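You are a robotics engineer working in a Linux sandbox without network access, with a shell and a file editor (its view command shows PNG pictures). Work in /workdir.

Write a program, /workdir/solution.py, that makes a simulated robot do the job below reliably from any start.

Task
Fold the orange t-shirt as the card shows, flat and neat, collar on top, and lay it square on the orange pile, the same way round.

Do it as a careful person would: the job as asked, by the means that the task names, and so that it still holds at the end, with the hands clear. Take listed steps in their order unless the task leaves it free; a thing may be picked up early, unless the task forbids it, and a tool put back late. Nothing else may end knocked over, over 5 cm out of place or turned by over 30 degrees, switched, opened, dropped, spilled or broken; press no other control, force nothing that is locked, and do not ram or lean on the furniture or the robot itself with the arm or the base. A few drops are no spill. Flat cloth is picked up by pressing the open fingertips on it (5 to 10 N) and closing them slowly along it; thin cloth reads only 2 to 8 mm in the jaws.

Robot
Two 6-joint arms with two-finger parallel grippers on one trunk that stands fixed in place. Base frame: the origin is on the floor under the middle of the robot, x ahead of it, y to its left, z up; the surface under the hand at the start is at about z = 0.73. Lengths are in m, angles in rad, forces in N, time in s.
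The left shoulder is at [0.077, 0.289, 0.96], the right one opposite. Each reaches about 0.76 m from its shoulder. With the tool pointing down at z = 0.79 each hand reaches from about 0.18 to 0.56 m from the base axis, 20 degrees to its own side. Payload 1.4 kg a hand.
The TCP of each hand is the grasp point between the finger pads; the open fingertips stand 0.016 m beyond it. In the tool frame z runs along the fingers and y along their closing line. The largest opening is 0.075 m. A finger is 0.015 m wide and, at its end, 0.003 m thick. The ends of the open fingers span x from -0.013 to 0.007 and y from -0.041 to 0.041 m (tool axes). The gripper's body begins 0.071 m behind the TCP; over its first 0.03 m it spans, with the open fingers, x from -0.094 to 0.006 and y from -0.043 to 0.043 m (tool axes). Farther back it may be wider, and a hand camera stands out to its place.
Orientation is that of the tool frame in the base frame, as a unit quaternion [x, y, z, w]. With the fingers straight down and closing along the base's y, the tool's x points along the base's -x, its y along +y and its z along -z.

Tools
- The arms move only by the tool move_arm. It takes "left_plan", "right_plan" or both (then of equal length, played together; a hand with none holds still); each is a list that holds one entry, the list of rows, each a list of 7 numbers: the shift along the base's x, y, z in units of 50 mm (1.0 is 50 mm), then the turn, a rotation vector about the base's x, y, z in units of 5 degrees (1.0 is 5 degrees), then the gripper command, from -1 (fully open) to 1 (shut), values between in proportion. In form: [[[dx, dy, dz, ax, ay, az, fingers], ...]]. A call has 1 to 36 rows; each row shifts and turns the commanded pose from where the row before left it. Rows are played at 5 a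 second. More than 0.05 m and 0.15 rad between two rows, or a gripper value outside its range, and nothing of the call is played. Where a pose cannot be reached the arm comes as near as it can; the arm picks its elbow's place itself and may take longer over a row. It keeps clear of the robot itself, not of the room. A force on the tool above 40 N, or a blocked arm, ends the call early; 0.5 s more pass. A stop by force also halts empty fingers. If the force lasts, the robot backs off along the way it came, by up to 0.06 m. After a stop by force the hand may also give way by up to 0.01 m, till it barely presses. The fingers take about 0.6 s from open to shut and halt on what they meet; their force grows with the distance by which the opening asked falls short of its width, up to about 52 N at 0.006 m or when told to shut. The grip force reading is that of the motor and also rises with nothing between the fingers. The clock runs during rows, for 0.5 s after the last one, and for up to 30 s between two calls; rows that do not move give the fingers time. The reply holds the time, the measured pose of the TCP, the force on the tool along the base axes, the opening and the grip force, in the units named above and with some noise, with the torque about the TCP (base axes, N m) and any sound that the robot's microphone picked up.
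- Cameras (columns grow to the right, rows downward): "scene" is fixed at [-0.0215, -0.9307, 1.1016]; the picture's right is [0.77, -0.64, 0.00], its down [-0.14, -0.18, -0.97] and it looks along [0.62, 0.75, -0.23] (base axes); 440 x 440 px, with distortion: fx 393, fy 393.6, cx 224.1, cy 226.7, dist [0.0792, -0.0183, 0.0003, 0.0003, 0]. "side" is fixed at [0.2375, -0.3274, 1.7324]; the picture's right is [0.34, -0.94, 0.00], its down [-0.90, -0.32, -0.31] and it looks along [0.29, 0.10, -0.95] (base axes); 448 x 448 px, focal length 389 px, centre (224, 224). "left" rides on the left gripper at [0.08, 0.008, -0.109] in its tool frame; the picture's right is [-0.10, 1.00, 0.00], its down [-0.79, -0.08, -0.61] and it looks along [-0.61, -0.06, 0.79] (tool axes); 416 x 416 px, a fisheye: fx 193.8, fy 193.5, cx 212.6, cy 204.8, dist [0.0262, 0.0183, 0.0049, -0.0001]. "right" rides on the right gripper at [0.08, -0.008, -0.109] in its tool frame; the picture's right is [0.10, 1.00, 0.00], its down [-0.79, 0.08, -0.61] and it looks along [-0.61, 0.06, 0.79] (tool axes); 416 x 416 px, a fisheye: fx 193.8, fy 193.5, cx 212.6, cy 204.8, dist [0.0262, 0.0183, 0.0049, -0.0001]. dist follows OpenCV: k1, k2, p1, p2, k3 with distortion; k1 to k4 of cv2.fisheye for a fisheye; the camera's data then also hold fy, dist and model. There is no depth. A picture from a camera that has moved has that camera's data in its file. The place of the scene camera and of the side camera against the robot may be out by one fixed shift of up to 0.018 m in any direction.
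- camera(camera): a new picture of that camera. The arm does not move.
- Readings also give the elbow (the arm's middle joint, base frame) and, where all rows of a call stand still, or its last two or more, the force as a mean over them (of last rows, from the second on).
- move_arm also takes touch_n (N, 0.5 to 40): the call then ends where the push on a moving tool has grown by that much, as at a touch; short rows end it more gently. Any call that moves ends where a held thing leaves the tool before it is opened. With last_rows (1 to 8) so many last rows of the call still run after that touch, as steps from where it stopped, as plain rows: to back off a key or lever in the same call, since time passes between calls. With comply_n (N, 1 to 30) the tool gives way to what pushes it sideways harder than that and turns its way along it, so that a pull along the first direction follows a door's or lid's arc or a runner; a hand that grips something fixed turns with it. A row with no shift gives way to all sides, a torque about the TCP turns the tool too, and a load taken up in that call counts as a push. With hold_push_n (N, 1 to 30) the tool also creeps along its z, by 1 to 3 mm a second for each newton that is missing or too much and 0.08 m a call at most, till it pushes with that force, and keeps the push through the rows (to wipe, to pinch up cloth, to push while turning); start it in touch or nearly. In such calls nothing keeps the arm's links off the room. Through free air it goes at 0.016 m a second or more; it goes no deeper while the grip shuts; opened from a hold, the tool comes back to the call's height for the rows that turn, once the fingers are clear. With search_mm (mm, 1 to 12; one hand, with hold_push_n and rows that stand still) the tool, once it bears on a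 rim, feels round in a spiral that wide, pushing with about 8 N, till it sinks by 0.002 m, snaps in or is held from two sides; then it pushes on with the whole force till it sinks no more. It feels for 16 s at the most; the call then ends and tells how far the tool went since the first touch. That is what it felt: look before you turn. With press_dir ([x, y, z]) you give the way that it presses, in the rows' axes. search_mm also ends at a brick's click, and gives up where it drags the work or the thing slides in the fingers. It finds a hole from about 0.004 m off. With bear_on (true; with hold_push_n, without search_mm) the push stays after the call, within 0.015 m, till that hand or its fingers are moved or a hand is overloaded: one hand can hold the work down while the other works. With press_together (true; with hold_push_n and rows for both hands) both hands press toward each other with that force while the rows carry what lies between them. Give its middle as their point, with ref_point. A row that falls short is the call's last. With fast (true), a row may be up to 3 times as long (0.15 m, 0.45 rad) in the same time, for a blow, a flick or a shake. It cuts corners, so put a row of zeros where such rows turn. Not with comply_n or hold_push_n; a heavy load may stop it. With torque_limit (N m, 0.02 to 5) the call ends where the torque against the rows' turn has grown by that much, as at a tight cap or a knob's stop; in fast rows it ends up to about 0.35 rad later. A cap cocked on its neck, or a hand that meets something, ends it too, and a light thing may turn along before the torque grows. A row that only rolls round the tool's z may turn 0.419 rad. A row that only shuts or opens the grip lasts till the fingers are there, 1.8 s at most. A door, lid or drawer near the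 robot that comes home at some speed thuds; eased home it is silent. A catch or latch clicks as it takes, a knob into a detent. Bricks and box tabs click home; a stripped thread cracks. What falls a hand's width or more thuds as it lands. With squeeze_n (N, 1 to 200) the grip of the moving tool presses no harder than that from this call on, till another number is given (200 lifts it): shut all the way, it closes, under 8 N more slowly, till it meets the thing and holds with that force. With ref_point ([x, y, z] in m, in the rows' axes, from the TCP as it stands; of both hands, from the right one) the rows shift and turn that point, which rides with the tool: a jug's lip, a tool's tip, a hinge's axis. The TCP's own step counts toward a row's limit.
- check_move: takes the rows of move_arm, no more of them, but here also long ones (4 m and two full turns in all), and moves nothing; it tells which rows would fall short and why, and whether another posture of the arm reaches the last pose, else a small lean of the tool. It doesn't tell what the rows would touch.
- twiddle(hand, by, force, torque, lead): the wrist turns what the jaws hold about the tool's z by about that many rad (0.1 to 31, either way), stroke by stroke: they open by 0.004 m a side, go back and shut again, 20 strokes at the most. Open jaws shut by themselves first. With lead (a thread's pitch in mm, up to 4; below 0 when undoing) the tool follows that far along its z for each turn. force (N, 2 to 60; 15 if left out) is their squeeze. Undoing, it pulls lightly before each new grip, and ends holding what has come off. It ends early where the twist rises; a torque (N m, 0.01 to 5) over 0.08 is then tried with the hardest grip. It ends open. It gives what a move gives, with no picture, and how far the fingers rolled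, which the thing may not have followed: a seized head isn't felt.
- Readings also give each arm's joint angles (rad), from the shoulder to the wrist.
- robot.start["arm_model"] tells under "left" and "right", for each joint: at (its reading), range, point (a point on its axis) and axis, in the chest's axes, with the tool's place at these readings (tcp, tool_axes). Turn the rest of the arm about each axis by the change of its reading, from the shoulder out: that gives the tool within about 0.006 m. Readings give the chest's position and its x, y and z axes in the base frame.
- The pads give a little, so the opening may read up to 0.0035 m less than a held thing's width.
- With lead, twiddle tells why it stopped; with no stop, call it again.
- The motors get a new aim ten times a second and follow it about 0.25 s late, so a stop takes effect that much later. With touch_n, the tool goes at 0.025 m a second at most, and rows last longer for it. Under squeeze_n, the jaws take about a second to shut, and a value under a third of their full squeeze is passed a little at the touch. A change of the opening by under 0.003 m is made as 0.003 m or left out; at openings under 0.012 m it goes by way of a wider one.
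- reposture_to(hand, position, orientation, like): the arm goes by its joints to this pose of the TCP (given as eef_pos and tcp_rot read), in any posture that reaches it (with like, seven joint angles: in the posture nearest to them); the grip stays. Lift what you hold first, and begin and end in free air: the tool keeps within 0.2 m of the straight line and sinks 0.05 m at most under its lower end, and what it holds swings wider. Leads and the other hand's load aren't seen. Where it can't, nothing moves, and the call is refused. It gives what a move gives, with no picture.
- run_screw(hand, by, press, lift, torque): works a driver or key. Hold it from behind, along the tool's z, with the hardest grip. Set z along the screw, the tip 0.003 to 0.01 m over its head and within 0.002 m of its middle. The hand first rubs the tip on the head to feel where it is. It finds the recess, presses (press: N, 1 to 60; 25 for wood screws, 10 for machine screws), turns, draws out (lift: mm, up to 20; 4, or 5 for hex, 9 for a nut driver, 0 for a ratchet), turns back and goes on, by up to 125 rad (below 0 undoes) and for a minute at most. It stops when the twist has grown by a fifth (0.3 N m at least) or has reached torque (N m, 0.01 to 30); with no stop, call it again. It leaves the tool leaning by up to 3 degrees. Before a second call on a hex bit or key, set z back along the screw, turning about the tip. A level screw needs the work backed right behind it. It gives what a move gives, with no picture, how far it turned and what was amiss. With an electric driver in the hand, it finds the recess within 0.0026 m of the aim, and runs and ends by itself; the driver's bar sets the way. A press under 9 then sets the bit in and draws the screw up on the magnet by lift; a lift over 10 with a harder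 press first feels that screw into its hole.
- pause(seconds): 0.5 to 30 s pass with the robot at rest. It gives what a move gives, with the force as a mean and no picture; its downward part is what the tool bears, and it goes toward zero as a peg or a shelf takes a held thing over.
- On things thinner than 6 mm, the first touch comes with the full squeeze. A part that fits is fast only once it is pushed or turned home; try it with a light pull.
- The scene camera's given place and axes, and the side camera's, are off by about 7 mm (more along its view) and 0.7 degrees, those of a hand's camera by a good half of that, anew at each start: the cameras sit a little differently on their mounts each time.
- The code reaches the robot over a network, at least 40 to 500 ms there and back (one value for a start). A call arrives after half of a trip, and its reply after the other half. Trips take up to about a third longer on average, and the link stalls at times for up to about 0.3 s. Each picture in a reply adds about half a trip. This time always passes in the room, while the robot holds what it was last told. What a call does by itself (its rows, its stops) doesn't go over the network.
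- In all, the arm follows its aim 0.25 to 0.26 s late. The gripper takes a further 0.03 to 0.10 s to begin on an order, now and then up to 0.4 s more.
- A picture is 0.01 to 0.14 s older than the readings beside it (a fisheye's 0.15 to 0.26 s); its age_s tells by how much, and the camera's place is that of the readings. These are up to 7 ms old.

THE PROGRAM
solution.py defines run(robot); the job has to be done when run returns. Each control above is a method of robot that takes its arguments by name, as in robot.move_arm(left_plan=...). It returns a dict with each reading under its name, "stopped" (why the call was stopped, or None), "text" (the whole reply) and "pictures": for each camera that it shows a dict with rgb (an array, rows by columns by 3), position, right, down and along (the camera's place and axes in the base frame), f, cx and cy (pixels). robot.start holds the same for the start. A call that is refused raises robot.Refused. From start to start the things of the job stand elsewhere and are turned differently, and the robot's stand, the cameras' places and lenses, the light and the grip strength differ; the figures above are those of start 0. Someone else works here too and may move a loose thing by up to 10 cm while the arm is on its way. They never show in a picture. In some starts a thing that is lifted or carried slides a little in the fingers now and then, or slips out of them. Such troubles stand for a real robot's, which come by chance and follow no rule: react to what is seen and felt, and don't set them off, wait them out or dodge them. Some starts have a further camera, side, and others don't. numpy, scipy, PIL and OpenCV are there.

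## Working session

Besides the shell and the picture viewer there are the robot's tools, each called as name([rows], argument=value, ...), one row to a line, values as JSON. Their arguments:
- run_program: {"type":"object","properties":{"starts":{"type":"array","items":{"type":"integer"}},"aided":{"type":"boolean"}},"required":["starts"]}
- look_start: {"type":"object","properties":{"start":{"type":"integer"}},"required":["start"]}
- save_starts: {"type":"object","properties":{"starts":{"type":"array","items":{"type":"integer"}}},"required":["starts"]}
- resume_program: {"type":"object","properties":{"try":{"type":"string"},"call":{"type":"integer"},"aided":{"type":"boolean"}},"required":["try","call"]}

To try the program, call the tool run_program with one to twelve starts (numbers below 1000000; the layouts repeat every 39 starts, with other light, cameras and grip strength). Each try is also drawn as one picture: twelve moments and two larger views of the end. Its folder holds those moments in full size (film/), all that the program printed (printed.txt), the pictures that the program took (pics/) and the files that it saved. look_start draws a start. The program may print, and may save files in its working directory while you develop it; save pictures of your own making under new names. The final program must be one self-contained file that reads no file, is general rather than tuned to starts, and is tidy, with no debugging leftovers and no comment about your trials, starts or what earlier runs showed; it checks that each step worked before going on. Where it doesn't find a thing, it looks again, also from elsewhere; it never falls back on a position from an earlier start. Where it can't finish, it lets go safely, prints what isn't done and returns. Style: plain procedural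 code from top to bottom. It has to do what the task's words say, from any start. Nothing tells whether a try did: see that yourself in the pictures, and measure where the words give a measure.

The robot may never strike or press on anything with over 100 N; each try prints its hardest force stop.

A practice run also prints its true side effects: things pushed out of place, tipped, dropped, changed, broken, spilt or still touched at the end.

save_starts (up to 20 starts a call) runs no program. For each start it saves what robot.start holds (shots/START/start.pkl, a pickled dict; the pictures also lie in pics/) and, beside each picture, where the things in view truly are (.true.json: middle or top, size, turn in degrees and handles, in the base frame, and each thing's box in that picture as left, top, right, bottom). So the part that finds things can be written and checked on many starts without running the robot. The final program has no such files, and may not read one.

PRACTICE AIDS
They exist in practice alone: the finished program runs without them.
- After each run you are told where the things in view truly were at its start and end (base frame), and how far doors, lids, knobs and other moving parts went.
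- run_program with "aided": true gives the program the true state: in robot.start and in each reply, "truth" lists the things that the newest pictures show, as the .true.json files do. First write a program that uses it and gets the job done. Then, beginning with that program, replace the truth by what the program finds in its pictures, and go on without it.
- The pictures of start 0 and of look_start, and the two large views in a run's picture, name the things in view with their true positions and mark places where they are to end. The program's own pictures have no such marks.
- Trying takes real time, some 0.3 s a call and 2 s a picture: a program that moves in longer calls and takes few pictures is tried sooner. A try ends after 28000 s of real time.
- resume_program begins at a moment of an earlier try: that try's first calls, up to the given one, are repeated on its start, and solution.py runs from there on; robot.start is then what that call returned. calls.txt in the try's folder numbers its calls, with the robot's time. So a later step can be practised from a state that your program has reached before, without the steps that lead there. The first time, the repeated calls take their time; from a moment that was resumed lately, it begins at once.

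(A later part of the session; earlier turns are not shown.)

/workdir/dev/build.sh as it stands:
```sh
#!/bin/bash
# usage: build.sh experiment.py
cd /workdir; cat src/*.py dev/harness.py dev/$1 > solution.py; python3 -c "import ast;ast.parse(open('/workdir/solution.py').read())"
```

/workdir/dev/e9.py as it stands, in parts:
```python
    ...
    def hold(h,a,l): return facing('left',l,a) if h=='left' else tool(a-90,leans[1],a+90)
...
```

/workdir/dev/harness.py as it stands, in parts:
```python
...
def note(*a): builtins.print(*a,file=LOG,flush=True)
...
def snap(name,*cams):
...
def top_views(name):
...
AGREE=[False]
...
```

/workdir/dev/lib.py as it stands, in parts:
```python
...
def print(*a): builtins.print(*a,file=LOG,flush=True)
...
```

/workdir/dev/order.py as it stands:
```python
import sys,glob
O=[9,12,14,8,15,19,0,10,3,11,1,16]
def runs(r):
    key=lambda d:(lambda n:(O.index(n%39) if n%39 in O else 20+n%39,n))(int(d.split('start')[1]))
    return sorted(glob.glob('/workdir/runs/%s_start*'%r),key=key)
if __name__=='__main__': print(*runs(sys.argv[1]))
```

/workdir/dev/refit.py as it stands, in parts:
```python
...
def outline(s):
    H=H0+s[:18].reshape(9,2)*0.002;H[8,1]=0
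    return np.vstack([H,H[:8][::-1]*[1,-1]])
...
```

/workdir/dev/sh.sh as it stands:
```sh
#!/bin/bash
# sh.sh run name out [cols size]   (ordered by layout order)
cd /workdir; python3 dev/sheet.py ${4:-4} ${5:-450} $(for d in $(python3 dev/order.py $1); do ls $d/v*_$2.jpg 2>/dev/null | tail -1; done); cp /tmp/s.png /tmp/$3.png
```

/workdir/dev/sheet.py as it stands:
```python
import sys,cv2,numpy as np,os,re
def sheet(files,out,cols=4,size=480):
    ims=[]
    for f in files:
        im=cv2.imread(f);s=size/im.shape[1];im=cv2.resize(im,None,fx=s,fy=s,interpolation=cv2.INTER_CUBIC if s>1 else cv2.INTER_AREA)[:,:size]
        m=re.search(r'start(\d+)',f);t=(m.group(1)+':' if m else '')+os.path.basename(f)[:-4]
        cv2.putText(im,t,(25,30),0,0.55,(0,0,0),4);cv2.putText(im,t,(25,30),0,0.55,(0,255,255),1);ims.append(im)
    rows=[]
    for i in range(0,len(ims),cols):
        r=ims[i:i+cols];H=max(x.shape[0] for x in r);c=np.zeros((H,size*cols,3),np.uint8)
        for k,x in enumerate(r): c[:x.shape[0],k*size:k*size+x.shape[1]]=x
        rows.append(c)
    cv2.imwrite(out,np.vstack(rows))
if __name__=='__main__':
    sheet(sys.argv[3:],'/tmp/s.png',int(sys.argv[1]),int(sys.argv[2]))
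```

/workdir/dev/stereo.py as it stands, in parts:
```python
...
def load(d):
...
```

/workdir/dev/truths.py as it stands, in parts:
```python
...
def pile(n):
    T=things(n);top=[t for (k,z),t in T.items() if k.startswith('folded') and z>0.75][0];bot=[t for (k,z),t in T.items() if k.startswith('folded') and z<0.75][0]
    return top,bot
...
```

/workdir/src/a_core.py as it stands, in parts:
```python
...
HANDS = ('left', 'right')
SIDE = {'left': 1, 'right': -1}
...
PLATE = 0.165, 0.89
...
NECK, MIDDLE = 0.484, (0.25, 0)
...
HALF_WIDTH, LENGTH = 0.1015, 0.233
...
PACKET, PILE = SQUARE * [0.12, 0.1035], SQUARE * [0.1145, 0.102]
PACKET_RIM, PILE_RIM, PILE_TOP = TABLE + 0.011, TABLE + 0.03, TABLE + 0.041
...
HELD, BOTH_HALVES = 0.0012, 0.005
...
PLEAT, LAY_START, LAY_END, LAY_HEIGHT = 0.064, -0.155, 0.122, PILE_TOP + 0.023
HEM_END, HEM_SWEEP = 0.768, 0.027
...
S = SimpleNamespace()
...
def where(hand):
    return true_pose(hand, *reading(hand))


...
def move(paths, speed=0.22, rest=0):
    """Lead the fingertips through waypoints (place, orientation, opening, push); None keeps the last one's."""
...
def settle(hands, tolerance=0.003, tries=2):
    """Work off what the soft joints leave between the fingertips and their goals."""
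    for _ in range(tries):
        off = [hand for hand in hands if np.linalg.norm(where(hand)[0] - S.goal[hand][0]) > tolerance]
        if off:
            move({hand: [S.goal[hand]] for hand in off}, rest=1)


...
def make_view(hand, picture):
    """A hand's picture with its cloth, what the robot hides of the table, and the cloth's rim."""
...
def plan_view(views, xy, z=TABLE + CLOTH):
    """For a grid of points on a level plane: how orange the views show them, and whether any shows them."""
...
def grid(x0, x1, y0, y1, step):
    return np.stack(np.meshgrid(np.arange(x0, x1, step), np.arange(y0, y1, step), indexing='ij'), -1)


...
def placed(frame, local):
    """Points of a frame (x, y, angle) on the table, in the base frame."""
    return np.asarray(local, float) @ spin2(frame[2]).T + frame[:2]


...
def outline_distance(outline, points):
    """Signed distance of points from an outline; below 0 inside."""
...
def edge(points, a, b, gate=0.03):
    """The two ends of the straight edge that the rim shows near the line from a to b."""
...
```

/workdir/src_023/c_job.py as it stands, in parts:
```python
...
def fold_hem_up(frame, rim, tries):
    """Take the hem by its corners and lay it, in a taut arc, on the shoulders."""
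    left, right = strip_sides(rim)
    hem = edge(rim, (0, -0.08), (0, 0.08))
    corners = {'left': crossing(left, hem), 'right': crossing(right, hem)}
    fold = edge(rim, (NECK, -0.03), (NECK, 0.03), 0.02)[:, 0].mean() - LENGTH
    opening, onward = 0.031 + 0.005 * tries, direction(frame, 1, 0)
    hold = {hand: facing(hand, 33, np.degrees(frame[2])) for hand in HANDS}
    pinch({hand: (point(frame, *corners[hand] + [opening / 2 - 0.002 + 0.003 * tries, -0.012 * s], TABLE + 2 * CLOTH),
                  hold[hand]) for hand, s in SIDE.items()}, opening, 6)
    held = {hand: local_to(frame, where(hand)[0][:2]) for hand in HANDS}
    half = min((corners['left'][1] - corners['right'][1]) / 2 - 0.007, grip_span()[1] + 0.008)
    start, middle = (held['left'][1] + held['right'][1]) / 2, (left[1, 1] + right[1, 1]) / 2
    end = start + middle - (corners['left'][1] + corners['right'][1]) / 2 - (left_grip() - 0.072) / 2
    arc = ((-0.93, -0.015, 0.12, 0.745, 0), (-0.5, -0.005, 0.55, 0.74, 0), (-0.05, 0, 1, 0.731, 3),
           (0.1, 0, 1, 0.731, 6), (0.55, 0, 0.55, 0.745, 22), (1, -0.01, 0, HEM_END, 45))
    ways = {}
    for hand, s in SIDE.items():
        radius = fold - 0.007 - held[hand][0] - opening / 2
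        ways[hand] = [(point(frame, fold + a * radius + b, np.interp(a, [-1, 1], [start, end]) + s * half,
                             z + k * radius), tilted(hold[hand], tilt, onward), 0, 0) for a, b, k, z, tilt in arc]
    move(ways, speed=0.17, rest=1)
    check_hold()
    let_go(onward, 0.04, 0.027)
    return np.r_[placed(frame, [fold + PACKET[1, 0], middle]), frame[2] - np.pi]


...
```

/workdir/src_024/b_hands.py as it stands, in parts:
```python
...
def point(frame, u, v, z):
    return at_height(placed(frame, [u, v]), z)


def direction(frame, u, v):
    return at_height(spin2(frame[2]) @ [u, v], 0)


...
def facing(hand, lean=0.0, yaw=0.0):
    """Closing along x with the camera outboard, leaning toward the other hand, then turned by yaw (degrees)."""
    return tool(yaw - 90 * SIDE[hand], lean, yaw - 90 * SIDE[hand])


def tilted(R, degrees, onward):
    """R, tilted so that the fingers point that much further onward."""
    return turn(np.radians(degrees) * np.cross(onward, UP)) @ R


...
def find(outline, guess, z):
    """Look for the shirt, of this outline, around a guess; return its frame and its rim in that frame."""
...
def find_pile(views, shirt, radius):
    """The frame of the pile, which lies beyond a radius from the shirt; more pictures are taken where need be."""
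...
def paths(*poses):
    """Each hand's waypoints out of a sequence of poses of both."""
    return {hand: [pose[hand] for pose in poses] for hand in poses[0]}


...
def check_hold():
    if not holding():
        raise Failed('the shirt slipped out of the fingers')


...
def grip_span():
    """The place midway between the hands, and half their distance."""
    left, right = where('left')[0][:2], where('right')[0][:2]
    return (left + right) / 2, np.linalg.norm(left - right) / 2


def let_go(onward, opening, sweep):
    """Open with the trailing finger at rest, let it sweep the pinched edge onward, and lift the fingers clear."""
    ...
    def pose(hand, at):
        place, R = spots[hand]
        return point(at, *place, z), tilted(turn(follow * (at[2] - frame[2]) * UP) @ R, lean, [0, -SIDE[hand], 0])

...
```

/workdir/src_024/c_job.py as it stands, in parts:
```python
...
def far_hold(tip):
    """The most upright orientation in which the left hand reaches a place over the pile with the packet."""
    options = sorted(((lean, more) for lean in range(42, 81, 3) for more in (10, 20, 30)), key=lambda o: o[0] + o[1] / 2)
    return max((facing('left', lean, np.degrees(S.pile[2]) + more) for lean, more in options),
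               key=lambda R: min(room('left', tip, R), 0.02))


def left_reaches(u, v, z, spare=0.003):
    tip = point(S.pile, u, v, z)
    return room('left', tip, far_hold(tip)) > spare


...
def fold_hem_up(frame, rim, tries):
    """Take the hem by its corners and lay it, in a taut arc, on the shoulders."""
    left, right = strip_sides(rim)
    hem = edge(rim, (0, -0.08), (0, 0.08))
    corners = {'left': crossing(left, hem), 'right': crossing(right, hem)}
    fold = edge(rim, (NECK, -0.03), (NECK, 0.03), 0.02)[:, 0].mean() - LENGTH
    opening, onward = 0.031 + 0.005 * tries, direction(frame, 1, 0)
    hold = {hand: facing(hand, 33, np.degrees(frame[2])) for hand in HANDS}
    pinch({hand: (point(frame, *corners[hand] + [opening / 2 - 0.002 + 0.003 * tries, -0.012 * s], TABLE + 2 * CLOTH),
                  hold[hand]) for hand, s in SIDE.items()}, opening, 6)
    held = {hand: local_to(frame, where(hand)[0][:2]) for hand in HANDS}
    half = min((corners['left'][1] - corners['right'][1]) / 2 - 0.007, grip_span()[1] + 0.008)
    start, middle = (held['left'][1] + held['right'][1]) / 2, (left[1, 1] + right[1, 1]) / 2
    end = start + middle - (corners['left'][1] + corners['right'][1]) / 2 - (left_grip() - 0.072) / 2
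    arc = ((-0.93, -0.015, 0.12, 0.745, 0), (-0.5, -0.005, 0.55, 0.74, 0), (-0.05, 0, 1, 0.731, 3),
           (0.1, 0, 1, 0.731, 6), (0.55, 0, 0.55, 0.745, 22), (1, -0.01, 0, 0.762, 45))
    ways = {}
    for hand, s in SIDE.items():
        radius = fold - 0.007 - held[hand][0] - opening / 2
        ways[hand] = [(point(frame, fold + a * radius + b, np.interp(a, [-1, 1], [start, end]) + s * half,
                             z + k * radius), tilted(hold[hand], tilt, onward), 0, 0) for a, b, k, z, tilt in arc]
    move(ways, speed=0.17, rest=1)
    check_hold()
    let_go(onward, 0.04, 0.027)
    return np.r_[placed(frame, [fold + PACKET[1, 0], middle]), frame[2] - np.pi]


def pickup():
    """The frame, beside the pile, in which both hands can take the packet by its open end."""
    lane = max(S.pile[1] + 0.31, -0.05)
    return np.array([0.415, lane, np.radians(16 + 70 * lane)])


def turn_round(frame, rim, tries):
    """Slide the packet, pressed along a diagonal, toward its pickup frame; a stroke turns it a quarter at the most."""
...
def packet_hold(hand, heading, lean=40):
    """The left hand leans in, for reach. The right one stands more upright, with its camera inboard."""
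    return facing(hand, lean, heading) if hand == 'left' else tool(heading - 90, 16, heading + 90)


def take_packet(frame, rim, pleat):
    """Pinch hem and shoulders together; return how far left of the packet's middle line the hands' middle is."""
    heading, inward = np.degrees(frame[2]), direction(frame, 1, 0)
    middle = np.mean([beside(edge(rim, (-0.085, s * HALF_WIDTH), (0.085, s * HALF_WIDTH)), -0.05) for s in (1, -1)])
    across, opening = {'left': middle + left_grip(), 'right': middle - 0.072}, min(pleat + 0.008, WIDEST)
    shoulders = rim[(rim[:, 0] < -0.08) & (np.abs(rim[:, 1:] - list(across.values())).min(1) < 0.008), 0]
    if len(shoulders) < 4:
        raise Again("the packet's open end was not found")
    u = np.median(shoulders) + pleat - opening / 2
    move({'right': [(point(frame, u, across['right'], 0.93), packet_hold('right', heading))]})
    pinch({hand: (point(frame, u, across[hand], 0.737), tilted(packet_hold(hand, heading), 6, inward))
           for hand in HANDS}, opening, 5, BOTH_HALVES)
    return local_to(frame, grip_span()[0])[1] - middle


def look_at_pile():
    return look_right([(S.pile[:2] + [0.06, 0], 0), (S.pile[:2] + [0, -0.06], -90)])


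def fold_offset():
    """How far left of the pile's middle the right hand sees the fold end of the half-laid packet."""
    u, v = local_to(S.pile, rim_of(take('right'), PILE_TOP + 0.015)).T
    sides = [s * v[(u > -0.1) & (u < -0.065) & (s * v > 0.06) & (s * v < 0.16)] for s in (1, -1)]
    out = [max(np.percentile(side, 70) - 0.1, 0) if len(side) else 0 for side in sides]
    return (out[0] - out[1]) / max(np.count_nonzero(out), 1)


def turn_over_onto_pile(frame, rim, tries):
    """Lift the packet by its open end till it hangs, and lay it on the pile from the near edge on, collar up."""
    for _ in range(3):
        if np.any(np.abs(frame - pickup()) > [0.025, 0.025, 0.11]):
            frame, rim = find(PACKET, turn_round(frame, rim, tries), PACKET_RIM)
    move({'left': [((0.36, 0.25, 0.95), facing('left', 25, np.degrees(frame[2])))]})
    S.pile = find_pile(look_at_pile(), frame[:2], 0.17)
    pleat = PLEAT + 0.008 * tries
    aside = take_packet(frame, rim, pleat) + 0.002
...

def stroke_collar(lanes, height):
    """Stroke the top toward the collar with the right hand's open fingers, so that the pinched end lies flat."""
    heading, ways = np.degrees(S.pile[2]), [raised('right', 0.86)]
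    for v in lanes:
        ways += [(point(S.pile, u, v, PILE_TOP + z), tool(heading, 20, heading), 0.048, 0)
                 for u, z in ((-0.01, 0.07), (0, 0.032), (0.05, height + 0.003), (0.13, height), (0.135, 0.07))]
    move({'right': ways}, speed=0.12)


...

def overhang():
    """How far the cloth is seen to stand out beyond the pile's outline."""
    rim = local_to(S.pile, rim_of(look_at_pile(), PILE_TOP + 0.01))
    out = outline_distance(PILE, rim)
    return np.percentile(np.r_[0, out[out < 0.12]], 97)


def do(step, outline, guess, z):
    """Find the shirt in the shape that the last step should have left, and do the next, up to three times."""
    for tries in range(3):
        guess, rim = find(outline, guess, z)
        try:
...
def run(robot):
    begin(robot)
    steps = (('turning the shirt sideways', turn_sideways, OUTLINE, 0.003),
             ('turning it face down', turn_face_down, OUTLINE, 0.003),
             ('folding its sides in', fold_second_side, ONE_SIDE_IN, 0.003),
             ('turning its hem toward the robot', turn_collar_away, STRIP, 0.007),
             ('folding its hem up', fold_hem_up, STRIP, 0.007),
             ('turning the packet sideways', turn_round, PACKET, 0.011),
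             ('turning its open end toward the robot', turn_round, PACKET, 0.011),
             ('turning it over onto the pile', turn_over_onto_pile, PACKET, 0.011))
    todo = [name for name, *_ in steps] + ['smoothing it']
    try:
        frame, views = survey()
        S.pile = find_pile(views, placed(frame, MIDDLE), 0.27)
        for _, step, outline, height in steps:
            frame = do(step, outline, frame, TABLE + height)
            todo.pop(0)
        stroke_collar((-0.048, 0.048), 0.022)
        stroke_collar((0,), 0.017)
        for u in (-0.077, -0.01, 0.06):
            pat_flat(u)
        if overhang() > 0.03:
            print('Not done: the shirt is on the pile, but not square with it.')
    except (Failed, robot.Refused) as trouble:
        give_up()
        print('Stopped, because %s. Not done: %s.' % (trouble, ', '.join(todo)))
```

```bash
cd /workdir; python3 dev/tl.py 024 flipped sides | cut -c1-200 | grep -v shift | awk '{print $1,$3,$7}' | paste - -;  python3 dev/tl.py 023 flipped sides | cut -c1-200 | grep -v pleat | awk '{print $1,$3,$7}' | paste - -; bash dev/sh.sh 024 flipped out 6 300
```

```text
flipped [[480,93],[18,93],[13,-179],[387,-266]] [491,1,2]	sides [[456,-107],[465,94],[7,101],[0,-109]] [474,-2,2]
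flipped [[477,91],[5,89],[4,-181],[379,-270]] [484,-3,2]	sides [[459,-108],[470,86],[-1,93],[-4,-102]] [474,-8,2]
flipped [[386,-265],[474,88],[12,94],[5,-183]] [486,-8,2]	sides [[462,-105],[465,88],[4,97],[0,-104]] [476,-10,2]
flipped [[475,89],[4,90],[4,-182],[389,-269]] [482,-2,2]	sides [[455,-107],[460,100],[-1,96],[-4,-105]] [470,0,2]
flipped [[484,75],[16,98],[7,-178],[387,-264]] [487,-5,2]	sides [[462,-106],[472,73],[7,101],[0,-98]] [475,-8,2]
flipped [[388,-266],[469,96],[4,87],[5,-183]] [481,-2,2]	sides [[459,-105],[462,94],[-1,96],[-4,-105]] [471,-5,2]
flipped [[474,86],[4,81],[-2,-180],[373,-278]] [480,-8,2]	sides [[462,-104],[472,80],[10,100],[-6,-101]] [473,-14,2]
flipped [[479,91],[11,85],[8,-179],[383,-275]] [486,-2,2]	sides [[458,-110],[473,85],[7,102],[-2,-104]] [473,-8,2]
flipped [[491,88],[20,94],[14,-178],[391,-265]] [496,-7,2]	sides [[478,-103],[486,80],[20,101],[8,-98]] [487,-14,2]
flipped [[477,91],[7,91],[3,-177],[385,-268]] [485,-4,2]	sides [[470,-100],[474,87],[6,99],[-2,-98]] [477,-8,2]
flipped [[485,92],[14,90],[12,-181],[395,-261]] [491,-1,2]	sides [[461,-104],[474,87],[3,96],[3,-100]] [477,-6,2]
flipped [[374,-269],[467,94],[2,105],[-2,-183]] [475,-4,2]	sides [[450,-103],[453,97],[-8,98],[-9,-99]] [464,-2,2]
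flipped [[390,-265],[481,84],[17,97],[11,-180]] [492,-8,2]	sides [[465,-103],[472,78],[9,101],[1,-104]] [478,-15,2]
flipped [[387,-264],[471,93],[10,94],[6,-182]] [485,-5,2]	sides [[463,-103],[463,90],[6,101],[-2,-103]] [475,-7,2]
flipped [[389,-268],[475,91],[6,86],[5,-184]] [484,-1,2]	sides [[460,-106],[470,96],[1,93],[-1,-107]] [477,3,2]
flipped [[386,-267],[480,83],[5,93],[5,-182]] [483,-3,2]	sides [[462,-105],[461,90],[-3,92],[-1,-104]] [474,-6,2]
flipped [[480,89],[10,89],[8,-179],[391,-264]] [487,-3,2]	sides [[469,-97],[476,83],[7,103],[-1,-104]] [479,-9,2]
flipped [[463,93],[-7,81],[-4,-185],[374,-269]] [471,2,2]	sides [[457,-102],[468,90],[1,99],[-7,-109]] [471,-3,2]
flipped [[376,-268],[477,82],[6,92],[0,-181]] [483,-11,2]	sides [[449,-114],[469,77],[0,98],[-6,-109]] [469,-16,2]
flipped [[387,-267],[477,89],[13,95],[7,-181]] [488,-8,2]	sides [[462,-100],[463,90],[1,83],[1,-100]] [474,-11,2]
flipped [[490,86],[18,95],[14,-179],[393,-268]] [496,-7,2]	sides [[470,-113],[486,81],[16,99],[7,-103]] [487,-13,2]
flipped [[477,88],[8,85],[4,-179],[375,-261]] [484,-5,2]	sides [[478,85],[9,92],[10,-103],[461,-107]] [481,-8,2]
flipped [[398,-255],[484,85],[14,86],[11,-181]] [489,-2,2]	sides [[462,-103],[476,82],[8,98],[3,-105]] [477,-5,2]
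flipped [[467,98],[-2,77],[-3,-184],[377,-270]] [476,-5,2]	sides [[479,-79],[465,79],[-1,91],[-12,-101]] [467,-24,2]
```

View /tmp/out.png

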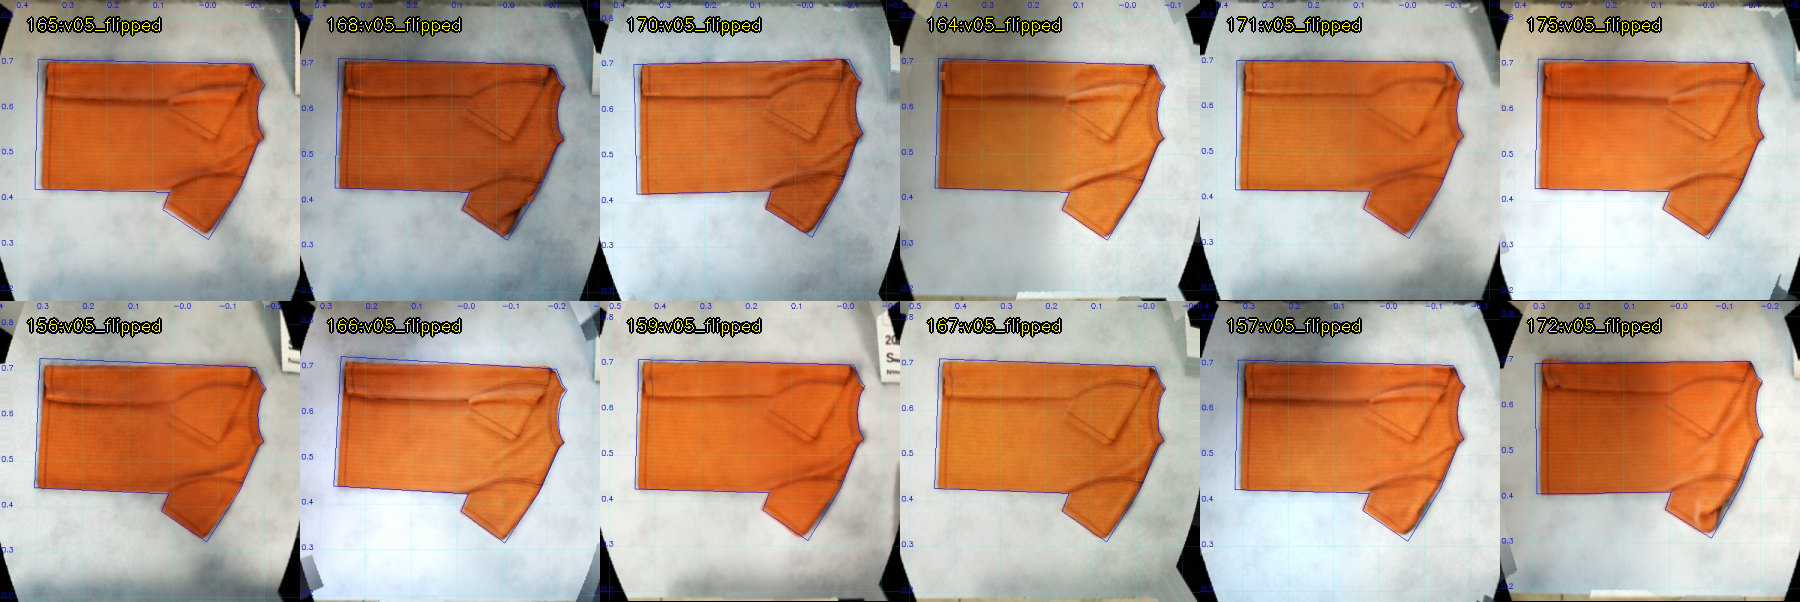

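```bash
cd /workdir; python3 - <<'E'
c=open('src/c_job.py').read()
c=c.replace("""    fold = edge(rim, (NECK, -0.03), (NECK, 0.03), 0.02)[:, 0].mean() - LENGTH
""","""    fold = edge(rim, (NECK, -0.03), (NECK, 0.03), 0.02)[:, 0].mean() - LENGTH
    slant = np.clip((corners['left'][0] - corners['right'][0]) / 2, -0.002, 0.007)
""")
c=c.replace("(1, -0.01, 0, 0.762, 45))","(1, -0.01, 0, HEM_END, 45))")
c=c.replace("""        radius = fold - 0.007 - held[hand][0] - opening / 2
        ways[hand] = [(point(frame, fold + a * radius + b, np.interp(a, [-1, 1], [start, end]) + s * half,
                             z + k * radius), tilted(hold[hand], tilt, onward), 0, 0) for a, b, k, z, tilt in arc]
    move(ways, speed=0.17, rest=1)
    check_hold()
    let_go(onward, 0.04, 0.027)""","""        crease = fold + s * slant
        radius = crease - 0.007 - held[hand][0] - opening / 2
        ways[hand] = [(point(frame, crease + a * radius + b, np.interp(a, [-1, 1], [start, end]) + s * half,
                             z + k * radius), tilted(hold[hand], tilt, onward), 0, 0) for a, b, k, z, tilt in arc]
    move(ways, speed=0.17, rest=1)
    check_hold()
    let_go(onward, 0.04, HEM_SWEEP)""")
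i=c.index('def turn_over_onto_pile');j=c.index('def stroke_collar')
c=c[:i]+'''def way_over_pile(aside, half, pleat):
    """Both hands' poses on the way that lays the hanging packet down, as a function of the share of that way."""
    heading, onward = np.degrees(S.pile[2]), direction(S.pile, 1, 0)
    first = max(LAY_START, (PLATE[0] + 0.007 - S.pile[0] + half * abs(onward[1])) / onward[0])
    end, hang = LAY_END - pleat, PILE_TOP + LENGTH - pleat + 0.02
    shift = next((d for d in np.arange(0, 0.01, 0.002) if left_reaches(end, aside + half + d, LAY_HEIGHT)), 0.01)

    def place(s, t):
        z = LAY_HEIGHT + (hang - LAY_HEIGHT) * np.interp(t, [0, 0.27, 0.66, 0.88, 1], [1, 0.82, 0.46, 0.2, 0])
        return np.array([first + t * (end - first), aside + s * half + t * shift, z])

    last = next((t for t in np.arange(1, 0.6, -0.03) if left_reaches(*place(1, t))), 0.6)
    stretched = far_hold(point(S.pile, *place(1, last)))

    def poses(t, leftward=0.0, higher=0.0):
        left = stretched if t > 0.5 else facing('left', 60, min(heading, 90 * t - 10 - 0.3 * heading))
        right = tilted(packet_hold('right', heading), np.interp(t, [0.66, 1], [0, 8]), onward)
        offset = [0, (1 - t) * leftward, higher]
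        return {'left': (point(S.pile, *place(1, min(t, last)) + offset), left, 0, 0),
                'right': (point(S.pile, *place(-1, t) + offset), right, 0, 0)}

    return poses


def lift_packet(heading, half, way):
    """Raise the pinched end till the packet hangs, and carry it to above the start of the way over the pile."""
    def carried(at, u, z, lean=40):
        return {hand: (point(at, u, s * half, z), packet_hold(hand, np.degrees(at[2]), lean), 0, 0)
                for hand, s in SIDE.items()}

    x, y, z = np.mean([pose[0] for pose in way(0, 0, 0.035).values()], 0)
    start = np.r_[grip_span()[0], heading]
    midway = (start + [x, y, S.pile[2]]) / 2
    move(paths(carried(start, 0.01, 0.8), carried(start, 0.035, 0.88), carried(start, 0.06, 0.95),
               carried(start, 0.05, z, 45), carried(midway, 0.03, z, 50), way(0, 0.03, 0.035), way(0, 0.008, 0.032)),
         speed=0.13)


def lay_packet(way):
    """Lay the hanging packet down; where its fold end comes to lie askew, lift it again and begin further aside."""
    leftward = 0.0
    for attempts_left in (2, 1, 0):
        move(paths(way(0, leftward, 0.03)), speed=0.08, rest=6)
        settle(HANDS, 0.004, 1)
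        check_hold()
        move(paths(*[way(t, leftward) for t in (0, 0.27, 0.66)]), speed=0.12, rest=3)
        seen = fold_offset()
        if abs(seen) < 0.005 or not attempts_left:
            break
        move(paths(way(0.27, leftward), way(0, leftward), way(0, leftward, 0.03)), speed=0.12)
        leftward = np.clip(leftward - seen, -0.03, 0.03)
    move(paths(way(0.88, leftward), way(1)), speed=0.12, rest=2)


def turn_over_onto_pile(frame, rim, tries):
    """Lift the packet by its open end till it hangs, and lay it on the pile from the near edge on, collar up."""
    for _ in range(3):
        if np.any(np.abs(frame - pickup()) > [0.025, 0.025, 0.11]):
            frame, rim = find(PACKET, turn_round(frame, rim, tries), PACKET_RIM)
    move({'left': [((0.36, 0.25, 0.95), facing('left', 25, np.degrees(frame[2])))]})
    S.pile = find_pile(look_at_pile(), frame[:2], 0.17)
    pleat = PLEAT + 0.008 * tries
    aside = take_packet(frame, rim, pleat, BOTH_HALVES - 0.0008 * tries)
    half = grip_span()[1] + 0.002
    way = way_over_pile(aside + 0.002, half, pleat)
    lift_packet(frame[2], half, way)
    lay_packet(way)
    let_go(direction(S.pile, 1, 0), 0.05, pleat - 0.01)
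    move({'left': [(where('left')[0] + [0, 0.1, 0.06], facing('left', 55)), ((0.36, 0.2, 0.97), facing('left', 25))]})
    return S.pile


'''+c[j:]
c=c.replace("def take_packet(frame, rim, pleat):","def take_packet(frame, rim, pleat, least):").replace("opening, 5, BOTH_HALVES)","opening, 5, least)")
c=c.replace("return (out[0] - out[1]) / max(np.count_nonzero(out), 1)","return (out[0] - out[1]) / max(np.count_nonzero(out), 1) - 0.003")
i=c.index('def overhang');j=c.index('def do(')
c=c[:i]+'''def overhang():
    """How far the cloth on the pile is seen to stand out beyond the pile's outline."""
    local = grid(-0.22, 0.22, -0.22, 0.22, 0.004)
    cloth, seen = plan_view(look_at_pile(), placed(S.pile, local), PILE_TOP + 0.005)
    out = outline_distance(PILE, local.reshape(-1, 2)).reshape(seen.shape)
    mask = cv2.morphologyEx((seen & (cloth > 0.5) | (out < 0)).astype(np.uint8), cv2.MORPH_OPEN, np.ones((3, 3)))
    labels = cv2.connectedComponents(mask)[1]
    return out[labels == labels[out < -0.05][0]].max()


'''+c[j:]
open('src/c_job.py','w').write(c)
E
cat > dev/over.py <<'E'
import sys;sys.path.insert(0,'/workdir/dev')
from stereo import *
import order,glob
src=''.join(open(f).read() for f in sorted(glob.glob('/workdir/src/*.py')))
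import types
for d in order.runs(sys.argv[1]):
    m=types.ModuleType('m');exec(src,m.__dict__)
    st=pickle.load(open(d+'/state.pkl','rb'))
    for k,v in st.items(): setattr(m.S,k,v)
    V=[m.make_view(c,p) for c,p in pickle.load(open(d+'/set_end2.pkl','rb'))]
    m.look_at_pile=lambda:V
    print(d[-3:],'%.3f'%m.overhang())
E
python3 dev/over.py 024; ls runs/024_start165/pics | tail -5
```

```text
165 0.018
168 0.018
170 0.029
164 0.022
171 0.018
175 0.022
156 0.038
166 0.042
159 0.022
167 0.014
157 0.014
172 0.030
240_scene.png
242_right.json
242_right.png
244_right.json
244_right.png
```

```bash
cd /workdir; sed -i 's/if overhang() > 0.03:/if overhang() > 0.035:/' src/c_job.py; cat > dev/v1.py <<'E'
ORDER=[9,12,14,8,15,19,0,10,3,11,1,16]
_i=ORDER.index(START%39) if START%39 in ORDER else 0
HEM_END,HEM_SWEEP=[(0.768,0.027),(0.779,0.027),(0.772,0.045)][_i%3]
PLEAT=[0.061,0.067][(_i//3)%2]
note('VAR hem',HEM_END,'sweep',HEM_SWEEP,'pleat',PLEAT)
AGREE[0]=True
_n=[0]
@wrap
def _stroke_collar(old,*a):
    if _n[0]<2: snap('end%d'%_n[0],'scene')
    _n[0]+=1;old(*a)
@wrap
def _overhang(old):
    top_views('end2');return old()
E
bash dev/build.sh v1.py; time python3 dev/mock.py 9 12 14 8 15 19 0 10 3 11 1 16 2>&1 | cut -c1-220 | tail -50
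```

```text
  call 98 turn_over_onto_pile GAP 0.017 finger upper t=236
  call 99 turn_over_onto_pile GAP 0.019 finger upper t=239
  call 100 turn_over_onto_pile GAP 0.017 finger upper t=241
  call 101 turn_over_onto_pile GAP 0.018 finger upper t=243
  time 306 calls 113
start 19 [0.174 0.    0.   ] [ 0.347  -0.402  -0.0175]
  call 32 turn_collar_away right to [ 0.661  -0.0489  0.736 ] room 0.018 camz 0.765 camx 0.440
  call 103 turn_over_onto_pile left to [ 0.4855 -0.296   0.854 ] room 0.019 camz 0.762 camx 0.383
  time 308 calls 113
start 0 [ 0.224 -0.05   0.   ] [ 0.345  -0.417   0.0349]
  call 47 turn_round left to [0.6579 0.0674 0.74  ] room 0.029 camz 0.746 camx 0.649
  call 48 turn_round left to [0.3426 0.0012 0.74  ] room 0.020 camz 0.753 camx 0.280
  call 96 turn_over_onto_pile GAP 0.020 rail upper t=233
  call 98 turn_over_onto_pile GAP 0.017 rail upper t=237
  call 99 turn_over_onto_pile GAP 0.017 rail upper t=240
  call 100 turn_over_onto_pile GAP 0.018 rail upper t=243
  call 101 turn_over_onto_pile GAP 0.014 rail upper t=244
  time 308 calls 113
start 10 [ 0.224 -0.1    0.   ] [ 0.381  -0.475   0.1396]
  call 32 turn_collar_away right to [ 0.661  -0.0592  0.736 ] room 0.018 camz 0.765 camx 0.445
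  call 47 turn_round left to [0.6579 0.0674 0.74  ] room 0.029 camz 0.746 camx 0.649
  call 48 turn_round left to [0.3426 0.0012 0.74  ] room 0.020 camz 0.753 camx 0.280
  call 98 turn_over_onto_pile GAP 0.020 rail upper t=240
  call 102 turn_over_onto_pile left to [ 0.4171 -0.351   0.794 ] room 0.015 camz 0.762 camx 0.300
  call 103 turn_over_onto_pile left to [ 0.4963 -0.3238  0.854 ] room 0.006 camz 0.753 camx 0.356
  time 310 calls 113
start 3 [0.224 0.1   0.   ] [ 0.372  -0.257  -0.0873]
  call 32 turn_collar_away right to [0.661  0.0208 0.736 ] room 0.017 camz 0.744 camx 0.431
  call 42 fold_hem_up right to [ 0.778  -0.0033  0.8474] room 0.002 camz 0.816 camx 0.695
  time 309 calls 113
start 11 [0.224 0.1   0.   ] [ 0.449  -0.318   0.2094]
  call 32 turn_collar_away right to [0.661  0.0208 0.736 ] room 0.017 camz 0.744 camx 0.431
  time 309 calls 113
start 1 [ 0.174 -0.05   0.   ] [ 0.351  -0.454   0.3665]
  call 47 turn_round left to [0.6579 0.0674 0.74  ] room 0.029 camz 0.746 camx 0.649
  call 48 turn_round left to [0.3426 0.0012 0.74  ] room 0.020 camz 0.753 camx 0.280
  call 94 turn_over_onto_pile GAP -0.029 rail upper t=225
  call 95 turn_over_onto_pile GAP -0.022 rail upper t=232
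  call 96 turn_over_onto_pile GAP -0.020 rail upper t=235
  call 97 turn_over_onto_pile GAP -0.023 rail upper t=236
  call 98 turn_over_onto_pile GAP -0.017 rail upper t=239
  call 99 turn_over_onto_pile GAP -0.018 rail upper t=242
  call 100 turn_over_onto_pile GAP -0.014 rail upper t=245
  call 101 turn_over_onto_pile GAP -0.022 rail upper t=246
  time 310 calls 113
start 16 [ 0.224 -0.05   0.   ] [ 0.37   -0.428  -0.0175]
  call 47 turn_round left to [0.6579 0.0674 0.74  ] room 0.029 camz 0.746 camx 0.649
  call 48 turn_round left to [0.3426 0.0012 0.74  ] room 0.020 camz 0.753 camx 0.280
  call 103 turn_over_onto_pile left to [ 0.5074 -0.3178  0.854 ] room 0.010 camz 0.751 camx 0.383
  time 309 calls 113
real	1m25.857s
user	1m24.352s
sys	0m0.147s
```

run_program(starts=[204,207,209,203,210,214,195,205,198,206,196,211], aided=true)

```text
start 204: the program ran to its end; ended at 324 s after 193 calls; force stops 0; side effects: none; picture: runs/025_start204/film.png
truly, at the start (base frame, m): orange t-shirt middle [0.434, 0.0, 0.732], its own corners (two of the hem, then the upper outer ends) [[0.174, 0.182, 0.732], [0.174, -0.182, 0.733], [0.561, -0.275, 0.733], [0.561, 0.274, 0.733]], the middle of its top edge [0.658, 0.0, 0.732], 100% lying open; folded orange t-shirt middle [0.391, -0.419, 0.761], turned -77.0 degrees; folded orange t-shirt middle [0.391, -0.409, 0.74], turned -80.0 degrees
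truly, at the end (base frame, m): orange t-shirt middle [0.372, -0.426, 0.78], its own corners (two of the hem, then the upper outer ends) [[0.47, -0.361, 0.782], [0.496, -0.426, 0.783], [0.388, -0.372, 0.786], [0.369, -0.46, 0.777]], the middle of its top edge [0.483, -0.388, 0.78], 28% lying open; folded orange t-shirt middle [0.398, -0.419, 0.761], turned -77.0 degrees; folded orange t-shirt middle [0.395, -0.409, 0.74], turned -80.0 degrees; folding card middle [0.728, -0.427, 0.863], turned -90.0 degrees; small brown beer bottle middle [0.38, 0.553, 0.8], turned -10.0 degrees; small green beer bottle middle [0.467, 0.553, 0.8], turned 60.0 degrees

start 207: the program ran to its end; ended at 308 s after 178 calls; force stops 0; side effects: none; picture: runs/025_start207/film.png
truly, at the start (base frame, m): orange t-shirt middle [0.434, 0.0, 0.732], its own corners (two of the hem, then the upper outer ends) [[0.174, 0.182, 0.732], [0.174, -0.182, 0.733], [0.561, -0.275, 0.733], [0.561, 0.274, 0.733]], the middle of its top edge [0.658, 0.0, 0.732], 100% lying open; folded orange t-shirt middle [0.317, -0.372, 0.761], turned -89.0 degrees; folded orange t-shirt middle [0.314, -0.369, 0.74], turned -91.0 degrees
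truly, at the end (base frame, m): orange t-shirt middle [0.296, -0.374, 0.781], its own corners (two of the hem, then the upper outer ends) [[0.416, -0.325, 0.782], [0.395, -0.395, 0.778], [0.312, -0.321, 0.785], [0.327, -0.423, 0.782]], the middle of its top edge [0.416, -0.366, 0.78], 28% lying open; folded orange t-shirt middle [0.318, -0.372, 0.761], turned -89.0 degrees; folded orange t-shirt middle [0.315, -0.369, 0.74], turned -91.0 degrees; small brown beer bottle middle [0.38, 0.553, 0.8], turned -10.0 degrees; small green beer bottle middle [0.467, 0.553, 0.8], turned 60.0 degrees; folding card middle [0.721, -0.423, 0.863], turned -93.0 degrees

start 209: the program ran to its end; ended at 324 s after 178 calls; force stops 0; side effects: none; picture: runs/025_start209/film.png
truly, at the start (base frame, m): orange t-shirt middle [0.434, 0.0, 0.732], its own corners (two of the hem, then the upper outer ends) [[0.174, 0.182, 0.732], [0.174, -0.182, 0.733], [0.561, -0.275, 0.733], [0.561, 0.274, 0.733]], the middle of its top edge [0.658, 0.0, 0.732], 100% lying open; folded orange t-shirt middle [0.33, -0.386, 0.761], turned -75.0 degrees; folded orange t-shirt middle [0.329, -0.377, 0.74], turned -77.0 degrees; small brown beer bottle middle [0.38, 0.553, 0.8], turned -10.0 degrees; small green beer bottle middle [0.467, 0.553, 0.8], turned 60.0 degrees
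truly, at the end (base frame, m): orange t-shirt middle [0.311, -0.389, 0.781], its own corners (two of the hem, then the upper outer ends) [[0.405, -0.307, 0.781], [0.429, -0.381, 0.782], [0.32, -0.33, 0.788], [0.357, -0.428, 0.781]], the middle of its top edge [0.426, -0.352, 0.78], 27% lying open; folded orange t-shirt middle [0.333, -0.387, 0.761], turned -75.0 degrees; folded orange t-shirt middle [0.331, -0.377, 0.74], turned -77.0 degrees; small brown beer bottle middle [0.38, 0.553, 0.8], turned -10.0 degrees; small green beer bottle middle [0.467, 0.553, 0.8], turned 60.0 degrees; folding card middle [0.725, -0.421, 0.863], turned -92.0 degrees

start 203: the program ran to its end; ended at 324 s after 180 calls; force stops 0; side effects: none; picture: runs/025_start203/film.png
truly, at the start (base frame, m): orange t-shirt middle [0.484, 0.05, 0.732], its own corners (two of the hem, then the upper outer ends) [[0.224, 0.232, 0.732], [0.224, -0.132, 0.733], [0.611, -0.225, 0.733], [0.611, 0.324, 0.733]], the middle of its top edge [0.708, 0.05, 0.732], 100% lying open; folded orange t-shirt middle [0.394, -0.347, 0.761], turned -75.0 degrees; folded orange t-shirt middle [0.393, -0.338, 0.74], turned -78.0 degrees; small brown beer bottle middle [0.43, 0.603, 0.8], turned -10.0 degrees
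truly, at the end (base frame, m): orange t-shirt middle [0.372, -0.357, 0.782], its own corners (two of the hem, then the upper outer ends) [[0.461, -0.274, 0.781], [0.486, -0.339, 0.778], [0.376, -0.294, 0.785], [0.415, -0.397, 0.781]], the middle of its top edge [0.487, -0.32, 0.778], 26% lying open; folded orange t-shirt middle [0.394, -0.347, 0.761], turned -75.0 degrees; folded orange t-shirt middle [0.393, -0.338, 0.74], turned -78.0 degrees; folding card middle [0.784, -0.38, 0.863], turned -90.0 degrees; small brown beer bottle middle [0.43, 0.603, 0.8], turned -10.0 degrees

start 210: the program ran to its end; ended at 325 s after 179 calls; force stops 0; side effects: none; picture: runs/025_start210/film.png
truly, at the start (base frame, m): orange t-shirt middle [0.434, 0.0, 0.732], its own corners (two of the hem, then the upper outer ends) [[0.174, 0.182, 0.732], [0.174, -0.182, 0.733], [0.561, -0.275, 0.733], [0.561, 0.274, 0.733]], the middle of its top edge [0.658, 0.0, 0.732], 100% lying open; folded orange t-shirt middle [0.317, -0.371, 0.761], turned -85.0 degrees; folded orange t-shirt middle [0.317, -0.365, 0.74], turned -88.0 degrees
truly, at the end (base frame, m): orange t-shirt middle [0.301, -0.383, 0.782], its own corners (two of the hem, then the upper outer ends) [[0.401, -0.316, 0.782], [0.415, -0.378, 0.779], [0.32, -0.324, 0.789], [0.326, -0.423, 0.781]], the middle of its top edge [0.417, -0.352, 0.778], 27% lying open; folded orange t-shirt middle [0.317, -0.371, 0.761], turned -85.0 degrees; folded orange t-shirt middle [0.317, -0.365, 0.74], turned -88.0 degrees

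start 214: the program ran to its end; ended at 291 s after 180 calls; force stops 0; side effects: none; picture: runs/025_start214/film.png
truly, at the start (base frame, m): orange t-shirt middle [0.434, 0.0, 0.732], its own corners (two of the hem, then the upper outer ends) [[0.174, 0.182, 0.732], [0.174, -0.182, 0.733], [0.561, -0.275, 0.733], [0.561, 0.274, 0.733]], the middle of its top edge [0.658, 0.0, 0.732], 100% lying open; folded orange t-shirt middle [0.347, -0.402, 0.761], turned -91.0 degrees; folded orange t-shirt middle [0.345, -0.399, 0.74], turned -93.0 degrees; small brown beer bottle middle [0.38, 0.553, 0.8], turned -10.0 degrees; small green beer bottle middle [0.467, 0.553, 0.8], turned 60.0 degrees
truly, at the end (base frame, m): orange t-shirt middle [0.33, -0.402, 0.782], its own corners (two of the hem, then the upper outer ends) [[0.446, -0.353, 0.782], [0.428, -0.44, 0.78], [0.366, -0.344, 0.788], [0.359, -0.45, 0.783]], the middle of its top edge [0.448, -0.387, 0.781], 28% lying open; folded orange t-shirt middle [0.348, -0.402, 0.761], turned -91.0 degrees; folded orange t-shirt middle [0.345, -0.399, 0.74], turned -93.0 degrees; small brown beer bottle middle [0.38, 0.553, 0.8], turned -10.0 degrees; small green beer bottle middle [0.467, 0.553, 0.8], turned 60.0 degrees; folding card middle [0.734, -0.424, 0.863], turned -92.0 degrees

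start 195: the program ran to its end; ended at 330 s after 186 calls; force stops 0; side effects: none; picture: runs/025_start195/film.png
truly, at the start (base frame, m): orange t-shirt middle [0.484, -0.05, 0.732], its own corners (two of the hem, then the upper outer ends) [[0.224, 0.132, 0.732], [0.224, -0.232, 0.733], [0.611, -0.325, 0.733], [0.611, 0.224, 0.733]], the middle of its top edge [0.708, -0.05, 0.732], 100% lying open; folded orange t-shirt middle [0.345, -0.417, 0.761], turned -88.0 degrees; folded orange t-shirt middle [0.342, -0.413, 0.74], turned -91.0 degrees; small brown beer bottle middle [0.43, 0.503, 0.8], turned -10.0 degrees
truly, at the end (base frame, m): orange t-shirt middle [0.325, -0.421, 0.782], its own corners (two of the hem, then the upper outer ends) [[0.427, -0.372, 0.785], [0.426, -0.423, 0.782], [0.355, -0.357, 0.788], [0.369, -0.477, 0.781]], the middle of its top edge [0.447, -0.403, 0.773], 27% lying open; folded orange t-shirt middle [0.346, -0.418, 0.761], turned -88.0 degrees; folded orange t-shirt middle [0.344, -0.413, 0.74], turned -90.0 degrees; small brown beer bottle middle [0.43, 0.503, 0.8], turned -10.0 degrees; small green beer bottle middle [0.517, 0.503, 0.8], turned 60.0 degrees; small brown beer bottle middle [0.43, 0.589, 0.8], turned -50.0 degrees; caddy floor middle [0.31, 0.585, 0.759], turned -90.0 degrees

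start 205: the program ran to its end; ended at 298 s after 178 calls; force stops 0; side effects: none; picture: runs/025_start205/film.png
truly, at the start (base frame, m): orange t-shirt middle [0.484, -0.1, 0.732], its own corners (two of the hem, then the upper outer ends) [[0.224, 0.082, 0.732], [0.224, -0.282, 0.733], [0.611, -0.375, 0.733], [0.611, 0.174, 0.733]], the middle of its top edge [0.708, -0.1, 0.732], 100% lying open; folded orange t-shirt middle [0.381, -0.475, 0.761], turned -82.0 degrees; folded orange t-shirt middle [0.381, -0.466, 0.74], turned -85.0 degrees; small brown beer bottle middle [0.43, 0.453, 0.8], turned -10.0 degrees
truly, at the end (base frame, m): orange t-shirt middle [0.419, -0.467, 0.781], its own corners (two of the hem, then the upper outer ends) [[0.506, -0.392, 0.765], [0.509, -0.448, 0.766], [0.418, -0.414, 0.789], [0.44, -0.497, 0.781]], the middle of its top edge [0.519, -0.458, 0.747], 25% lying open; folded orange t-shirt middle [0.381, -0.475, 0.761], turned -82.0 degrees; folded orange t-shirt middle [0.381, -0.466, 0.74], turned -85.0 degrees; small brown beer bottle middle [0.43, 0.453, 0.8], turned -10.0 degrees; small green beer bottle middle [0.517, 0.453, 0.8], turned 60.0 degrees; small brown beer bottle middle [0.43, 0.539, 0.8], turned -50.0 degrees; caddy floor middle [0.31, 0.535, 0.759], turned -90.0 degrees; folding card middle [0.76, -0.518, 0.863], turned -91.0 degrees; small green beer bottle middle [0.517, 0.539, 0.8], turned 20.0 degrees

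start 198: the program ran to its end; ended at 323 s after 194 calls; force stops 0; side effects: none; picture: runs/025_start198/film.png
truly, at the start (base frame, m): orange t-shirt middle [0.484, 0.1, 0.732], its own corners (two of the hem, then the upper outer ends) [[0.224, 0.282, 0.732], [0.224, -0.082, 0.733], [0.611, -0.175, 0.733], [0.611, 0.374, 0.733]], the middle of its top edge [0.708, 0.1, 0.732], 100% lying open; folded orange t-shirt middle [0.372, -0.257, 0.761], turned -95.0 degrees; folded orange t-shirt middle [0.369, -0.258, 0.74], turned -98.0 degrees
truly, at the end (base frame, m): orange t-shirt middle [0.352, -0.261, 0.781], its own corners (two of the hem, then the upper outer ends) [[0.475, -0.232, 0.782], [0.463, -0.303, 0.783], [0.38, -0.208, 0.785], [0.372, -0.308, 0.783]], the middle of its top edge [0.472, -0.265, 0.78], 27% lying open; folded orange t-shirt middle [0.376, -0.257, 0.761], turned -96.0 degrees; folded orange t-shirt middle [0.373, -0.259, 0.74], turned -98.0 degrees; folding card middle [0.757, -0.318, 0.863], turned -89.0 degrees

start 206: the program ran to its end; ended at 310 s after 179 calls; force stops 0; side effects: none; picture: runs/025_start206/film.png
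truly, at the start (base frame, m): orange t-shirt middle [0.484, 0.1, 0.732], its own corners (two of the hem, then the upper outer ends) [[0.224, 0.282, 0.732], [0.224, -0.082, 0.733], [0.611, -0.174, 0.733], [0.611, 0.374, 0.733]], the middle of its top edge [0.708, 0.1, 0.732], 100% lying open; folded orange t-shirt middle [0.449, -0.318, 0.761], turned -78.0 degrees; folded orange t-shirt middle [0.449, -0.308, 0.74], turned -81.0 degrees; small brown beer bottle middle [0.43, 0.653, 0.8], turned -10.0 degrees
truly, at the end (base frame, m): orange t-shirt middle [0.442, -0.322, 0.782], its own corners (two of the hem, then the upper outer ends) [[0.546, -0.262, 0.781], [0.55, -0.313, 0.786], [0.454, -0.255, 0.785], [0.487, -0.368, 0.781]], the middle of its top edge [0.555, -0.301, 0.781], 26% lying open; folded orange t-shirt middle [0.449, -0.318, 0.761], turned -78.0 degrees; folded orange t-shirt middle [0.449, -0.308, 0.74], turned -81.0 degrees; folding card middle [0.765, -0.322, 0.863], turned -89.0 degrees

start 196: the program ran to its end; ended at 302 s after 177 calls; force stops 0; side effects: none; picture: runs/025_start196/film.png
truly, at the start (base frame, m): orange t-shirt middle [0.434, -0.05, 0.732], its own corners (two of the hem, then the upper outer ends) [[0.174, 0.132, 0.732], [0.174, -0.232, 0.733], [0.561, -0.325, 0.733], [0.561, 0.224, 0.733]], the middle of its top edge [0.658, -0.05, 0.732], 100% lying open; folded orange t-shirt middle [0.351, -0.454, 0.761], turned -69.0 degrees; folded orange t-shirt middle [0.349, -0.448, 0.74], turned -71.0 degrees; small brown beer bottle middle [0.38, 0.503, 0.8], turned -10.0 degrees; small green beer bottle middle [0.467, 0.503, 0.8], turned 60.0 degrees
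truly, at the end (base frame, m): orange t-shirt middle [0.34, -0.453, 0.781], its own corners (two of the hem, then the upper outer ends) [[0.435, -0.375, 0.782], [0.444, -0.474, 0.783], [0.338, -0.388, 0.785], [0.386, -0.489, 0.781]], the middle of its top edge [0.446, -0.402, 0.781], 27% lying open; folded orange t-shirt middle [0.356, -0.449, 0.761], turned -71.0 degrees; folded orange t-shirt middle [0.354, -0.441, 0.74], turned -73.0 degrees; small green beer bottle middle [0.467, 0.503, 0.8], turned 60.0 degrees; folding card middle [0.703, -0.483, 0.863], turned -91.0 degrees

start 211: the program ran to its end; ended at 296 s after 178 calls; force stops 0; side effects: none; picture: runs/025_start211/film.png
truly, at the start (base frame, m): orange t-shirt middle [0.484, -0.05, 0.732], its own corners (two of the hem, then the upper outer ends) [[0.224, 0.132, 0.732], [0.224, -0.232, 0.733], [0.611, -0.325, 0.733], [0.611, 0.224, 0.733]], the middle of its top edge [0.708, -0.05, 0.732], 100% lying open; folded orange t-shirt middle [0.37, -0.428, 0.761], turned -91.0 degrees; folded orange t-shirt middle [0.367, -0.426, 0.74], turned -93.0 degrees; small brown beer bottle middle [0.43, 0.503, 0.8], turned -10.0 degrees
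truly, at the end (base frame, m): orange t-shirt middle [0.359, -0.432, 0.781], its own corners (two of the hem, then the upper outer ends) [[0.479, -0.386, 0.783], [0.479, -0.44, 0.784], [0.381, -0.371, 0.79], [0.389, -0.493, 0.781]], the middle of its top edge [0.47, -0.417, 0.777], 25% lying open; folded orange t-shirt middle [0.371, -0.429, 0.761], turned -91.0 degrees; folded orange t-shirt middle [0.368, -0.426, 0.74], turned -93.0 degrees; small brown beer bottle middle [0.43, 0.503, 0.8], turned -10.0 degrees; small green beer bottle middle [0.517, 0.503, 0.8], turned 60.0 degrees; small brown beer bottle middle [0.43, 0.589, 0.8], turned -50.0 degrees; folding card middle [0.773, -0.466, 0.863], turned -87.0 degrees; caddy floor middle [0.31, 0.585, 0.759], turned -90.0 degrees
```

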